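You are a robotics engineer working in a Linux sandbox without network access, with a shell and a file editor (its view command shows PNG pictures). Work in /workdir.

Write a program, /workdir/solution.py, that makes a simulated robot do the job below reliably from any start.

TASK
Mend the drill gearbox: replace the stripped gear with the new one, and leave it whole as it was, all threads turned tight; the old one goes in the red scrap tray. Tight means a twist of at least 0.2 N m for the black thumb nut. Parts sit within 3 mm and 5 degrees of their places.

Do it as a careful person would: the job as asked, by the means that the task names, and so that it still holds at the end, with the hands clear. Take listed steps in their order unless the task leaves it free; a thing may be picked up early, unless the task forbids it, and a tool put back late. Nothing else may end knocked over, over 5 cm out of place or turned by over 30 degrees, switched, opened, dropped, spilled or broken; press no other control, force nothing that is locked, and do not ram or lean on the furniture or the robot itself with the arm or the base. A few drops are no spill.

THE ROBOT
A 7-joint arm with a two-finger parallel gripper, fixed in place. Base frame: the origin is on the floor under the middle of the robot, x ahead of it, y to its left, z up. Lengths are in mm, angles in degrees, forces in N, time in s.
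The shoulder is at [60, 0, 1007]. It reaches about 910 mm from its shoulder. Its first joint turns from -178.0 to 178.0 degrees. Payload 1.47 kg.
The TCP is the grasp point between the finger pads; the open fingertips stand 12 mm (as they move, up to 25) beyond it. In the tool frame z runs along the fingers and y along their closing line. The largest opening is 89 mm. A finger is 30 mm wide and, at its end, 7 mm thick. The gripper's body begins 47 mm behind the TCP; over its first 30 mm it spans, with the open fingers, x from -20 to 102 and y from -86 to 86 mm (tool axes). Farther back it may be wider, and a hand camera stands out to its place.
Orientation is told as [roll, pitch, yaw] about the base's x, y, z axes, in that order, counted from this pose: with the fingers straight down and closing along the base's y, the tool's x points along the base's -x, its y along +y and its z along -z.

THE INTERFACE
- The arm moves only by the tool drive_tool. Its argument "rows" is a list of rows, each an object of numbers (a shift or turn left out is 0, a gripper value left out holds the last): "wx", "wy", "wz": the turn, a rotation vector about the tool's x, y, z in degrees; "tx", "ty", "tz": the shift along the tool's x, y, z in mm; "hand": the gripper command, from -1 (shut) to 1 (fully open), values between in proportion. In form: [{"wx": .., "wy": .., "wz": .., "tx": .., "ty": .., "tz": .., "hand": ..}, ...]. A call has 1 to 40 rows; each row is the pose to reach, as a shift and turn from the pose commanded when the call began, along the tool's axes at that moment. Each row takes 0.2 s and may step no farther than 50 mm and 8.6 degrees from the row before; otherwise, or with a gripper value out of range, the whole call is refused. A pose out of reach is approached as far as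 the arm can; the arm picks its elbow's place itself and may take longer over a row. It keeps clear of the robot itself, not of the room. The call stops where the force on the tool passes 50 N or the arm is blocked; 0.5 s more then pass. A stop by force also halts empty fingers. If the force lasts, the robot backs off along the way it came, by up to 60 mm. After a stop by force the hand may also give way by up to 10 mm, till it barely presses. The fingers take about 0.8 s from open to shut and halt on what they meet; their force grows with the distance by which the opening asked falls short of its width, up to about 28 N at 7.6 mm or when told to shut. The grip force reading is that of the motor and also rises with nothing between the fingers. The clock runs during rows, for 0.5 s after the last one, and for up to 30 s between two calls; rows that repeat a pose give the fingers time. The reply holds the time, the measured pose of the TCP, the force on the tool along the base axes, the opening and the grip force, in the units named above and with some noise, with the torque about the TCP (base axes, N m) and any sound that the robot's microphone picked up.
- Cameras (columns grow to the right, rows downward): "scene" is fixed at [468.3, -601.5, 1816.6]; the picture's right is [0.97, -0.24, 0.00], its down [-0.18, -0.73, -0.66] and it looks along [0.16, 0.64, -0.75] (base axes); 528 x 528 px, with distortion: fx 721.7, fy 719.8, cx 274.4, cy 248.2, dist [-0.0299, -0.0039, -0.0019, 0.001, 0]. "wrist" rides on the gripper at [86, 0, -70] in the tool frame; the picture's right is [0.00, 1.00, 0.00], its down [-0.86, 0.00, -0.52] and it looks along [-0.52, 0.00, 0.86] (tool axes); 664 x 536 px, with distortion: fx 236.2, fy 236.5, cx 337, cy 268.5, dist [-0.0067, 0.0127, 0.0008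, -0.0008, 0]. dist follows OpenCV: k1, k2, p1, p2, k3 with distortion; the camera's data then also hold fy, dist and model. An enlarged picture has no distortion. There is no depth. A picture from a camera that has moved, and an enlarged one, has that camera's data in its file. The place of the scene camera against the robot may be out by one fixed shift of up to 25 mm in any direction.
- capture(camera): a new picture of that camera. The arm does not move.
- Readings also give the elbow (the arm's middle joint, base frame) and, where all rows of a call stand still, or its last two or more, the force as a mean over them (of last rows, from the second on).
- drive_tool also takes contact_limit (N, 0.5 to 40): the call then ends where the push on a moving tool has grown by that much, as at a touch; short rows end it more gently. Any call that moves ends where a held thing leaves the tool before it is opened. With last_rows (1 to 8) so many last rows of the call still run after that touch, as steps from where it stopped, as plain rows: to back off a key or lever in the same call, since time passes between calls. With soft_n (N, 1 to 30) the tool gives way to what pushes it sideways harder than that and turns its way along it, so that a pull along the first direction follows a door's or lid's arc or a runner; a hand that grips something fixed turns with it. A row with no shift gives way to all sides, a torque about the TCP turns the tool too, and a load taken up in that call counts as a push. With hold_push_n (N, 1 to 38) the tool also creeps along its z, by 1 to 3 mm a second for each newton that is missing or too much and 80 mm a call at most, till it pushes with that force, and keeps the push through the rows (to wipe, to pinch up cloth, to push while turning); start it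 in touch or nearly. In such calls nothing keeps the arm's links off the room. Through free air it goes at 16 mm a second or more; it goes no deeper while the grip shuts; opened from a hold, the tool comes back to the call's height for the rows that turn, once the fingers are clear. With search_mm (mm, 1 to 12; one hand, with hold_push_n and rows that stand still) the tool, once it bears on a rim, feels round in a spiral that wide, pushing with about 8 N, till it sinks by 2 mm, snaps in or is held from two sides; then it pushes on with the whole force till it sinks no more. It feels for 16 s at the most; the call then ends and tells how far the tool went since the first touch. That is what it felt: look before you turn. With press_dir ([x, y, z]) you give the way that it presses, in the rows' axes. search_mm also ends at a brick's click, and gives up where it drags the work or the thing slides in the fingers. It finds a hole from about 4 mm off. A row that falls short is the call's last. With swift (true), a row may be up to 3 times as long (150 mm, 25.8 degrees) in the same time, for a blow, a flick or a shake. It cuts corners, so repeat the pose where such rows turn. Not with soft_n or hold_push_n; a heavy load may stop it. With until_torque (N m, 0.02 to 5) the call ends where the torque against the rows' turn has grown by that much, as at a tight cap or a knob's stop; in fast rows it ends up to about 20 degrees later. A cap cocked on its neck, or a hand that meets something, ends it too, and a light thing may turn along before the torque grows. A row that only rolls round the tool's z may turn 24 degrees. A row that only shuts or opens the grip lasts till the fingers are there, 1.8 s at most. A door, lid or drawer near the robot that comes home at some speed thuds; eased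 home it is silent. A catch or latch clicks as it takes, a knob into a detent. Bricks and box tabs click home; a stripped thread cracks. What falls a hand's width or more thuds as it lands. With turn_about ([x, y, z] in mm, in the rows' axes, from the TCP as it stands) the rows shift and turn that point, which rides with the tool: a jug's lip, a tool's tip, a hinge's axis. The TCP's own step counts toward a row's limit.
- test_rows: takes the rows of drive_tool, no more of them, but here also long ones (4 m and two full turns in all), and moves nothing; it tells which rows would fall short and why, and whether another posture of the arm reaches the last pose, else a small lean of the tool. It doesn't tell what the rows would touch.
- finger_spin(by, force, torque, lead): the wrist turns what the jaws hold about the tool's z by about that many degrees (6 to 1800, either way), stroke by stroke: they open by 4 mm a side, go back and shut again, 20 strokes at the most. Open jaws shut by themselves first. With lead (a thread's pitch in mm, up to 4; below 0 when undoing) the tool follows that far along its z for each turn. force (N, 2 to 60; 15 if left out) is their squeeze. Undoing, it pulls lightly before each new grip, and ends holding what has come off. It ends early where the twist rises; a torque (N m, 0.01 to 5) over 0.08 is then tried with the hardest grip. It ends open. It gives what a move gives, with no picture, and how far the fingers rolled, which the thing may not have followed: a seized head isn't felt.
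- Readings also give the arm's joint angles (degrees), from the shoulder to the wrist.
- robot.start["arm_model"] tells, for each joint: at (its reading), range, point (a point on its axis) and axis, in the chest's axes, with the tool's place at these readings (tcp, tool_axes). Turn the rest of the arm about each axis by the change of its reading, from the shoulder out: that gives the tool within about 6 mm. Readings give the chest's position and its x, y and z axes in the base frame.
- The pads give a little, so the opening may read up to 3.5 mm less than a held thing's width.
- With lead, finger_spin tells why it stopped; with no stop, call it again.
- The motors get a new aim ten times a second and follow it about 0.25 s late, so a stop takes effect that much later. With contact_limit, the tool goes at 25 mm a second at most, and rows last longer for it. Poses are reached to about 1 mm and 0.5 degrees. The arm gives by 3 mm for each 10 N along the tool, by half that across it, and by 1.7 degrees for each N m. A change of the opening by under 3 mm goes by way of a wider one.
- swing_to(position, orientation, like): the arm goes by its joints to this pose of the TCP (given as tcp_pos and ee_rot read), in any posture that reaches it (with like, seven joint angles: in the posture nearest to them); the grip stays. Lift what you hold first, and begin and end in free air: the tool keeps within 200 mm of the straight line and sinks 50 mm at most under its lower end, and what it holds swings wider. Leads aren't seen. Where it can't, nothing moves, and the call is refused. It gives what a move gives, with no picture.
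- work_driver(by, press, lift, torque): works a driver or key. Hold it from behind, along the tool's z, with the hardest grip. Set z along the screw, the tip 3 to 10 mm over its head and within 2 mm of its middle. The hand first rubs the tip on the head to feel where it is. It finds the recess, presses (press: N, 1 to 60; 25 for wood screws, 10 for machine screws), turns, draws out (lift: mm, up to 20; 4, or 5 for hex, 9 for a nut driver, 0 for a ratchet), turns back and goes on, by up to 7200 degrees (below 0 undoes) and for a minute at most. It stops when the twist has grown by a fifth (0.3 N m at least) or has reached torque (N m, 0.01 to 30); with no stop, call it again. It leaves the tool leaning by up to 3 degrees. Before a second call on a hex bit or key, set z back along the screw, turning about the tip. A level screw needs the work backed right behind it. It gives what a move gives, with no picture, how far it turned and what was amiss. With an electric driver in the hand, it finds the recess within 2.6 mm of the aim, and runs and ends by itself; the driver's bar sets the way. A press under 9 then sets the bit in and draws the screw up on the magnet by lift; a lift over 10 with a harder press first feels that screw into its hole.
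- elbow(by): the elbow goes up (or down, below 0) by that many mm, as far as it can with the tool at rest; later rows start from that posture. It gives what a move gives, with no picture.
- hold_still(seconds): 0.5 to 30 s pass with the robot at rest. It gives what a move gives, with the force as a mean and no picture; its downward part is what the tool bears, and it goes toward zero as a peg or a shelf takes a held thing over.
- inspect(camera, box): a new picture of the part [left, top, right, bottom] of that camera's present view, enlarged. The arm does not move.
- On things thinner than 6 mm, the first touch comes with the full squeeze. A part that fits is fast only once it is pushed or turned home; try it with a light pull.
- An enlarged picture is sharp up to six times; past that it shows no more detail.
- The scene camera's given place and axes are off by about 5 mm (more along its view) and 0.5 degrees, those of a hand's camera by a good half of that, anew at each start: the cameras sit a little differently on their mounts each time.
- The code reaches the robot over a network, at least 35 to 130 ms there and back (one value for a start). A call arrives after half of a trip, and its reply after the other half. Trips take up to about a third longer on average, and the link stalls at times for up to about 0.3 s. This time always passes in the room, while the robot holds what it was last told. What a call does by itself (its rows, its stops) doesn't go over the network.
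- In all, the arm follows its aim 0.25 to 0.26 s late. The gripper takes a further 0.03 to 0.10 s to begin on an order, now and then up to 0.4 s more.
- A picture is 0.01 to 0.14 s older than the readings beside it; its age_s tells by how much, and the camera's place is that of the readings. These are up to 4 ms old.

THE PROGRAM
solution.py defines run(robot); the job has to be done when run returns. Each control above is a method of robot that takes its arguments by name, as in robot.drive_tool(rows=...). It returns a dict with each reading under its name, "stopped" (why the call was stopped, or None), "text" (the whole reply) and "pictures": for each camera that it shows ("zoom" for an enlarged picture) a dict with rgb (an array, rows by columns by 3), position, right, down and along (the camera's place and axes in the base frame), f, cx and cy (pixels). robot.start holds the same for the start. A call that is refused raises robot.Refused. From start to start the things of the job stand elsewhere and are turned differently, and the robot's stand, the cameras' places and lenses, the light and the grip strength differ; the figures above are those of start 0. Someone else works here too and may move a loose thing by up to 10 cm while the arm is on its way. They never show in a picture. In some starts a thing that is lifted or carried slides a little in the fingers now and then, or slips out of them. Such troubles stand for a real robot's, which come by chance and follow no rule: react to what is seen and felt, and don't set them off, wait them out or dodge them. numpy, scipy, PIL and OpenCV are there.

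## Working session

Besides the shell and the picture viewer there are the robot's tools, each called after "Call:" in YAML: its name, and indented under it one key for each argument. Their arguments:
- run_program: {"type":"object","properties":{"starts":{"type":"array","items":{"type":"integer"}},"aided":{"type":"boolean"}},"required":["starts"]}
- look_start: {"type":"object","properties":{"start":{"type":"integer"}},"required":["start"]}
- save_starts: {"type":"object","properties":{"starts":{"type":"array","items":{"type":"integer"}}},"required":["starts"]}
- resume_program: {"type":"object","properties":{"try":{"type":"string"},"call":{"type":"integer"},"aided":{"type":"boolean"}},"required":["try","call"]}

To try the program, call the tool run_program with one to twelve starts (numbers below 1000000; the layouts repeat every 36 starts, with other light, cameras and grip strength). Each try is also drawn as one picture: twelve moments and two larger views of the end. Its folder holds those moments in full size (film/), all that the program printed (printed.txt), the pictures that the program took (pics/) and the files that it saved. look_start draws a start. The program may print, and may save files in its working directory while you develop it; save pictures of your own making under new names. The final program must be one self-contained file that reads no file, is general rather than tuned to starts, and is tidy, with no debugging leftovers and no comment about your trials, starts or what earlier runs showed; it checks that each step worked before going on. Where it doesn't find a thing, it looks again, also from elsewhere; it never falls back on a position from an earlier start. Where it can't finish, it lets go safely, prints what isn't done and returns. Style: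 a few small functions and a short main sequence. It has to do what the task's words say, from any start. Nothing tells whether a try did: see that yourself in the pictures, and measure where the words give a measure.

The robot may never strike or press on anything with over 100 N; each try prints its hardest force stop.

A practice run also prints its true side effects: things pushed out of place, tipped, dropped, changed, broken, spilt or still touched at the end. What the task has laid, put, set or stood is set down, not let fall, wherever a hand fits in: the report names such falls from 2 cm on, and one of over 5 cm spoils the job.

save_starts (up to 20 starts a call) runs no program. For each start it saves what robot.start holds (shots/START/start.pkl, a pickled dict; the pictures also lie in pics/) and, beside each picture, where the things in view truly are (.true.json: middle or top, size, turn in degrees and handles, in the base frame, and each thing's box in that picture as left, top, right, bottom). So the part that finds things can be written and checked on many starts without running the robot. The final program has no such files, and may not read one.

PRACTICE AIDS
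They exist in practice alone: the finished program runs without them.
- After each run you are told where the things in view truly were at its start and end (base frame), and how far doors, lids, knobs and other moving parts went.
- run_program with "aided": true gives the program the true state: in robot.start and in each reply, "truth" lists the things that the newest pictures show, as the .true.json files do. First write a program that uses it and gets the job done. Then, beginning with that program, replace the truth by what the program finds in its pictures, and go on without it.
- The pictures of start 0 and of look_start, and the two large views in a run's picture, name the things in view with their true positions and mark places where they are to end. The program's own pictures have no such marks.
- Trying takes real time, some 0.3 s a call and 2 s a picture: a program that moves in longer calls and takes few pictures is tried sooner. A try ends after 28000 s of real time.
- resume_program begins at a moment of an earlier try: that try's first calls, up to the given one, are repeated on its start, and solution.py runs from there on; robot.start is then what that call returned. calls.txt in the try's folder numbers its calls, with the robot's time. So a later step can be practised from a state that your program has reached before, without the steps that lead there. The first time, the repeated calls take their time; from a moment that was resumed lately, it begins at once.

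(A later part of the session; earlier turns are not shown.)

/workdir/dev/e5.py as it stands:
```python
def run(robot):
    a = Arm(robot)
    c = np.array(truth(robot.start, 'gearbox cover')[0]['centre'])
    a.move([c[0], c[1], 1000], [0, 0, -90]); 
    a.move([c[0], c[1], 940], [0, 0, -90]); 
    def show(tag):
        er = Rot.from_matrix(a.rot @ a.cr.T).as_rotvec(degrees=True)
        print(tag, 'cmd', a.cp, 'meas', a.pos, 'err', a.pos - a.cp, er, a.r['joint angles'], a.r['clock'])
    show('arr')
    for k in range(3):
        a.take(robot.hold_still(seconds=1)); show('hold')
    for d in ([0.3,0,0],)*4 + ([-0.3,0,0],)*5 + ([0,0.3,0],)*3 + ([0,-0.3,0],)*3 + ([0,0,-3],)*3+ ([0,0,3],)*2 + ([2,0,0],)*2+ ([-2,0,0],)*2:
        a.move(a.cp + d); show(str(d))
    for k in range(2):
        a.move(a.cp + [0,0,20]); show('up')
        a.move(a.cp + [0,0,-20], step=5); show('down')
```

View /workdir/view/a.png

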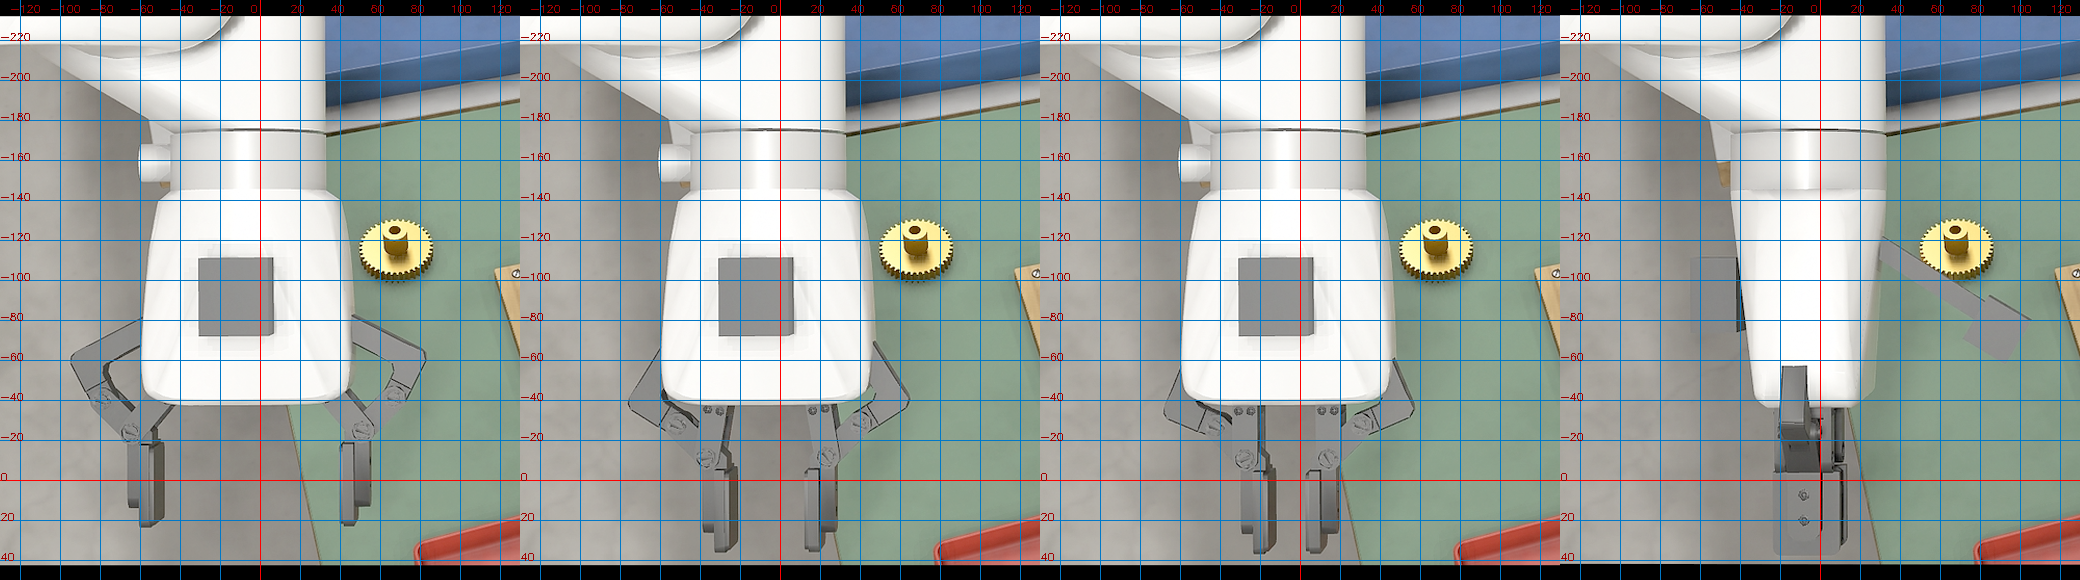

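```bash
cd /workdir && ls && cat dev/base.py && ls dev runs shots
```

```text
dev
pics
runs
shots
solution.py
start0
tools
view
import numpy as np, cv2, pickle
from scipy.spatial.transform import Rotation as Rot
np.set_printoptions(precision=2, suppress=True, linewidth=200)
DOWN = np.diag([-1.0, 1.0, -1.0])
def rot_of(rpy):
    return Rot.from_euler('xyz', rpy, degrees=True).as_matrix() @ DOWN
def upright(yaw): return rot_of([0, 0, yaw])
def hand_of(width):
    return float(np.clip(2 * width / 89.0 - 1, -1, 1))
class Arm:
    def __init__(s, robot):
        s.robot = robot; s.take(robot.start); s.sync()
    def take(s, r):
        if 'tcp_pos' in r:
            s.r = r; s.pos = np.array(r['tcp_pos'], float); s.rot = rot_of(r['ee_rot'])
        return r
    def sync(s):
        s.cp, s.cr = s.pos.copy(), s.rot.copy()
    def log(s, tag=''):
        r = s.r
        print(tag, 't', r['clock'], 'p', r['tcp_pos'], 'r', r['ee_rot'], 'F', r.get('mean force', r['ft_force']), 'T', r['wrist_torque'], 'w', r['width'], 'q7', r['joint angles'][6], (r['stopped'] or '')[:70])
        known = ('clock', 'tcp_pos', 'ee_rot', 'ft_force', 'wrist_torque', 'width', 'grasp_force', 'joint angles', 'elbow', 'chest', 'joints allow', 'stopped', 'mean force')
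        for l in r['text'].split('\n'):
            if not l.startswith(known): print('     |', l)
    def move(s, pos=None, yaw=None, step=40.0, turn=8.0, width=None, settle=0, R=None, **kw):
        pos = s.cp if pos is None else np.array(pos, float)
        if R is None: R = s.cr if yaw is None else upright(yaw)
        d = s.cr.T @ (pos - s.cp); w = Rot.from_matrix(s.cr.T @ R).as_rotvec(degrees=True)
        n = int(max(1, np.ceil(np.linalg.norm(d) / step), np.ceil(np.linalg.norm(w) / turn)))
        rows = []
        for k in list(range(1, n + 1)) + [n] * settle:
            row = dict(zip(('tx', 'ty', 'tz', 'wx', 'wy', 'wz'), map(float, np.r_[d, w] * k / n)))
            if width is not None: row['hand'] = hand_of(width)
            rows.append(row)
        r = s.take(s.robot.drive_tool(rows=rows, **kw))
        if r['stopped'] and "row's line" in r['stopped']:
            u = pos - s.cp; t = np.clip((s.pos - s.cp) @ u / (u @ u), 0, 1)
            s.cp = s.cp + t * u; s.cr = s.cr @ Rot.from_rotvec(w * t, degrees=True).as_matrix()
        elif 'search_mm' in kw or 'soft_n' in kw: s.sync()
        elif 'hold_push_n' in kw: s.cp = np.r_[pos[:2], s.pos[2]]; s.cr = R
        elif r['stopped']: s.sync()
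        else: s.cp, s.cr = pos, R
        return r
    def call(s, name, **kw):
        r = s.take(getattr(s.robot, name)(**kw)); s.sync(); return r
def roll(a, deg, dz=0.0, width=None, step=24.0, **kw):
    n = int(np.ceil(abs(deg) / step))
    rows = [dict(wz=deg * k / n, tz=dz * k / n) for k in range(1, n + 1)]
    if width is not None:
        for r in rows: r['hand'] = hand_of(width)
    r = a.take(a.robot.drive_tool(rows=rows, **kw))
    a.cp = a.cp + a.cr[:, 2] * dz
    a.cr = a.cr @ Rot.from_rotvec([0, 0, deg], degrees=True).as_matrix()
    if r['stopped']: a.cr = upright(r['ee_rot'][2])
    if 'hold_push_n' in kw: a.cp[2] = a.pos[2]
    return r
def release(a, width):
    a.move(width=width)
    if abs(a.pos[2] - a.cp[2]) > 0.3: a.cp[2] = a.pos[2]
    if np.linalg.norm(a.pos - a.cp) > 2: a.cp = a.pos.copy()
def swing(a, pos, yaw):
    r = a.take(a.robot.swing_to(position=list(map(float, pos)), orientation=[0, 0, float(yaw)], like=a.r['joint angles']))
    a.cp, a.cr = np.array(pos, float), upright(yaw)
    return r
def project(pic, P):
    d = np.array(P, float) - pic['position']
    x, y, z = d @ pic['right'], d @ pic['down'], d @ pic['along']
    return np.stack([pic['cx'] + pic['f'] * x / z, pic['cy'] + pic.get('fy', pic['f']) * y / z], -1)
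def truth(r, name):
    return [t for t in r['truth'] if t['name'] == name]
def begin(robot):
    robot.start.update(robot.hold_still(seconds=0.5))
    return Arm(robot)
def zoom(robot, a, P, half=55):
    cam = dict(position=a.pos + a.rot @ [86, 0, -70], right=a.rot @ [0, 1, 0], down=a.rot @ [-0.856, 0, -0.517], along=a.rot @ [-0.517, 0, 0.856], f=236.2, cx=337, cy=268.5)
    u, v = project(cam, P)
    return robot.inspect(camera='wrist', box=[int(u - half), int(v - half * 0.807), int(u + half), int(v + half * 0.807)])
def short(r, full=False):
    return [(t['name'], t.get('centre'), t['yaw'], t.get('tilt')) + ((t.get('size'), t.get('foot_top_z')) if full else ()) for t in r['truth'] if not t['name'].startswith(('dry', 'lamp', 'scrap', 'refl', 'gearbox leaf', 'blue', 'red'))]
def nudge(a, xy, tol=0.4, n=4):
    for k in range(n):
        e = np.array(xy) - a.pos[:2]
        if np.linalg.norm(e) < tol: break
        a.move(a.cp + np.r_[0.6 * e, 0])
def pick(a, xy, z, yaw, opening, top=930):
    swing(a, [*xy, max(z + 50, top)], yaw)
    a.move([*xy, z + 25], width=opening)
    a.move([*xy, z], step=10)
    a.move(width=0); a.log('grip')
def put(a, xy, z, yaw, opening, top=930):
    swing(a, [*xy, top], yaw)
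    a.move([*xy, z + 12])
    a.move([*xy, z - 6], step=3, contact_limit=3); a.log('put')
    a.move(width=opening)
    a.move([*xy, top])
dev:
base.py
e1.py
e10.py
e11.py
e12.py
e13.py
e14.py
e15.py
e2.py
e3.py
e4.py
e5.py
e6.py
e7.py
e8.py
e9.py
grid.py

runs:
002_start0
003_start0
004_start0
005_start0
006_start0
007_start0
007_start4
008_start0
009_start0
010_start0
011_start0
012_start0
013_start0
014_start0
015_start0
016_start0
017_start0
018_start0
019_start0
020_start0
021_start0

shots:
0
1
10
11
12
13
14
15
16
17
18
19
2
3
4
5
6
7
8
9
```

View /workdir/start0/pics/000_scene.png

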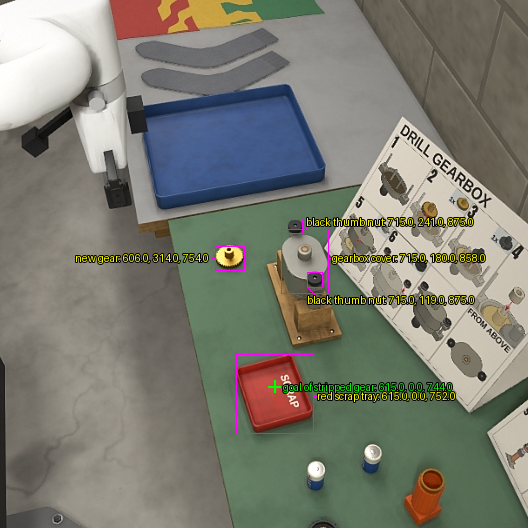

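View /workdir/start0/pics/000_wrist.png

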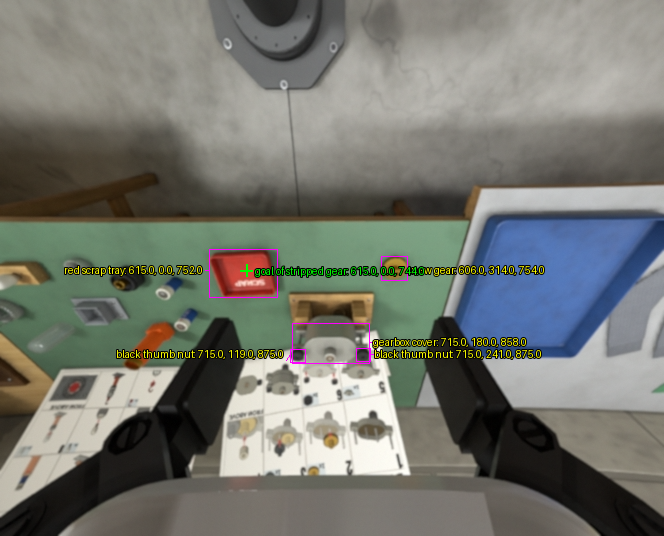

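```bash
cd /workdir && python3 - <<'E'
import pickle, numpy as np, cv2, json
ims=[];ims2=[]
for i in range(20):
    s=pickle.load(open(f'shots/{i}/start.pkl','rb'))
    a=s['pictures']['scene']['rgb'][:,:,::-1].copy(); cv2.putText(a,str(i),(5,25),0,1,(0,255,255),2)
    b=s['pictures']['wrist']['rgb'][:,:,::-1].copy(); cv2.putText(b,str(i),(5,25),0,1,(0,255,255),2)
    ims.append(cv2.resize(a,(396,396),interpolation=cv2.INTER_AREA)); ims2.append(cv2.resize(b,(398,322),interpolation=cv2.INTER_AREA))
    t=json.load(open(f'shots/{i}/pics/000_scene.true.json'))['things']+json.load(open(f'shots/{i}/pics/000_wrist.true.json'))['things']
    d={x['name']:x for x in t}
    f=lambda n:(np.round(d[n]['centre']).astype(int).tolist(),round(d[n]['yaw'])) if n in d else None
    print(i,s['tcp_pos'],s['ee_rot'],'cover',f('gearbox cover'),'gear',f('new gear'),'tray',f('red scrap tray'), 'cam',np.round(s['pictures']['scene']['position']))
cv2.imwrite('view/all_scene.png',np.vstack([np.hstack(ims[k*5:k*5+5]) for k in range(4)]))
cv2.imwrite('view/all_wrist.png',np.vstack([np.hstack(ims2[k*5:k*5+5]) for k in range(4)]))
print(s.keys()); print({k:(v if k!='rgb' else v.shape) for k,v in s['pictures']['wrist'].items()})
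print(s['arm_model'])
E
```

```text
0 [435.0, 193.1, 1105.7] [0.0, 0.0, 0.0] cover ([715, 180, 858], -90) gear ([606, 314, 754], -102) tray ([615, 0, 752], -87) cam [ 468. -602. 1817.]
1 [387.4, -59.3, 1077.5] [0.0, 0.0, 0.0] cover ([715, 130, 858], -90) gear ([854, 97, 754], -167) tray ([615, -50, 752], -87) cam [ 358.  604. 1520.]
2 [421.8, -0.0, 1067.1] [0.0, 0.1, 0.0] cover ([665, 230, 858], -90) gear ([670, 58, 754], -96) tray ([565, 50, 752], -87) cam [ -25.  565. 1797.]
3 [325.2, 157.9, 1119.9] [0.0, 0.0, 0.0] cover ([665, 230, 858], -90) gear ([732, 18, 754], -97) tray None cam [ 246. -201. 1573.]
4 [414.6, 205.8, 1072.1] [0.0, 0.0, 0.0] cover ([615, 80, 858], -90) gear ([639, -121, 754], -17) tray None cam [ 188. -426. 1492.]
5 [398.9, 355.1, 1072.4] [0.0, 0.0, 0.0] cover ([615, 180, 858], -90) gear ([637, 7, 754], -66) tray None cam [ 254. -551. 1781.]
6 [438.7, 161.3, 1139.4] [0.0, -0.1, 0.0] cover ([415, 530, 858], -90) gear ([496, 461, 754], 122) tray ([418, 296, 752], -152) cam [ 108.  866. 1580.]
7 [376.5, -107.2, 1064.9] [0.0, 0.0, -0.1] cover ([597, -343, 858], -135) gear ([593, -492, 754], 88) tray None cam [  28. -500. 1568.]
8 [421.8, 288.1, 1118.2] [0.0, 0.0, 0.0] cover ([565, 80, 858], -90) gear ([450, -9, 754], -110) tray None cam [ 148. -425. 1456.]
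9 [377.1, 104.9, 1075.8] [0.0, 0.0, 0.0] cover ([565, 280, 858], -90) gear ([627, 153, 754], 71) tray ([507, 125, 752], -103) cam [ 204.  613. 1512.]
10 [166.2, -341.6, 1143.3] [0.0, 0.0, 0.0] cover ([565, -320, 858], -90) gear ([644, -193, 754], -59) tray None cam [ 100.   13. 1584.]
11 [424.0, 52.9, 1163.9] [0.0, 0.0, 0.0] cover ([565, 230, 858], -90) gear ([588, -2, 754], -150) tray ([465, 50, 752], -87) cam [  90.  538. 1489.]
12 [383.4, 302.8, 1077.2] [0.0, 0.0, 0.0] cover ([615, 130, 858], -90) gear ([722, -45, 754], 170) tray None cam [ 179. -492. 1384.]
13 [405.8, 240.2, 1157.2] [0.0, 0.0, 0.0] cover ([378, 491, 858], -45) gear ([319, 637, 754], 146) tray ([435, 293, 752], -42) cam [-156.  476. 1568.]
14 [405.0, -252.6, 1115.9] [0.0, 0.0, 0.0] cover ([665, 130, 858], -90) gear ([708, -54, 754], -164) tray None cam [ 246.  563. 1374.]
15 [414.9, 0.7, 1124.3] [0.0, 0.0, 0.0] cover ([715, 130, 858], -90) gear ([589, 14, 754], 64) tray None cam [ 361. -436. 1512.]
16 [422.1, 263.6, 1098.1] [0.0, 0.0, 0.0] cover ([665, 180, 858], -90) gear ([719, 33, 754], 102) tray None cam [ 242. -472. 1349.]
17 [507.0, -46.0, 1083.5] [0.0, 0.0, 0.1] cover ([665, 130, 858], -90) gear ([778, 16, 754], -48) tray ([565, -50, 752], -87) cam [ 206.  556. 1508.]
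18 [297.2, 119.4, 1163.4] [0.0, 0.0, 0.1] cover ([565, 80, 858], -90) gear ([652, 91, 754], -151) tray None cam [ 223.  634. 1460.]
19 [406.4, -66.1, 1106.0] [0.0, 0.0, 0.1] cover ([565, 80, 858], -90) gear ([623, -107, 754], -4) tray ([465, -100, 752], -87) cam [ 354. -486. 1578.]
dict_keys(['stopped', 'text', 'clock', 'tcp_pos', 'ee_rot', 'ft_force', 'wrist_torque', 'width', 'grasp_force', 'joint angles', 'elbow', 'chest position', 'chest axes', 'pictures', 'arm_model'])
{'position': array([ 320.7,  -65.5, 1175.2]), 'right': array([-0.0011,  1.    , -0.0012]), 'down': array([0.8555, 0.0016, 0.5178]), 'along': array([ 5.178e-01, -5.000e-04, -8.555e-01]), 'f': 236.2, 'cx': 337.0, 'cy': 268.5, 'fy': 236.5, 'dist': array([-0.0067,  0.0127,  0.0008, -0.0008,  0.    ]), 'model': 'radial', 'age_s': 0.14, 'rgb': (536, 664, 3)}
{'at': [-93.47, -51.19, 48.38, 114.1, 36.63, 102.5, 130.84], 'range': [[-175.0, 175.0], [-116.0, 118.0], [-175.0, 175.0], [-3.0, 181.0], [-175.0, 175.0], [-95.0, 178.0], [-175.0, 175.0]], 'point': [[60.0, 0.0, 0.0], [60.0, 0.0, 0.0], [73.8, 227.9, 183.6], [111.7, 203.7, 210.8], [356.6, -8.7, 345.7], [356.6, -8.7, 345.7], [406.4, -66.2, 248.7]], 'axis': [[0.0, 0.0, 1.0], [0.9982, -0.0605, 0.0], [0.0471, 0.7778, 0.6268], [0.6914, 0.4275, -0.5825], [0.6389, -0.7382, 0.2165], [0.7562, 0.6544, 0.0], [0.0001, -0.0001, -1.0]], 'slides': [False, False, False, False, False, False, False], 'tcp': [406.4, -66.2, 98.9], 'tool_axes': [[-1.0, -0.0006, -0.0001], [-0.0006, 1.0, -0.0001], [0.0001, -0.0001, -1.0]]}
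```

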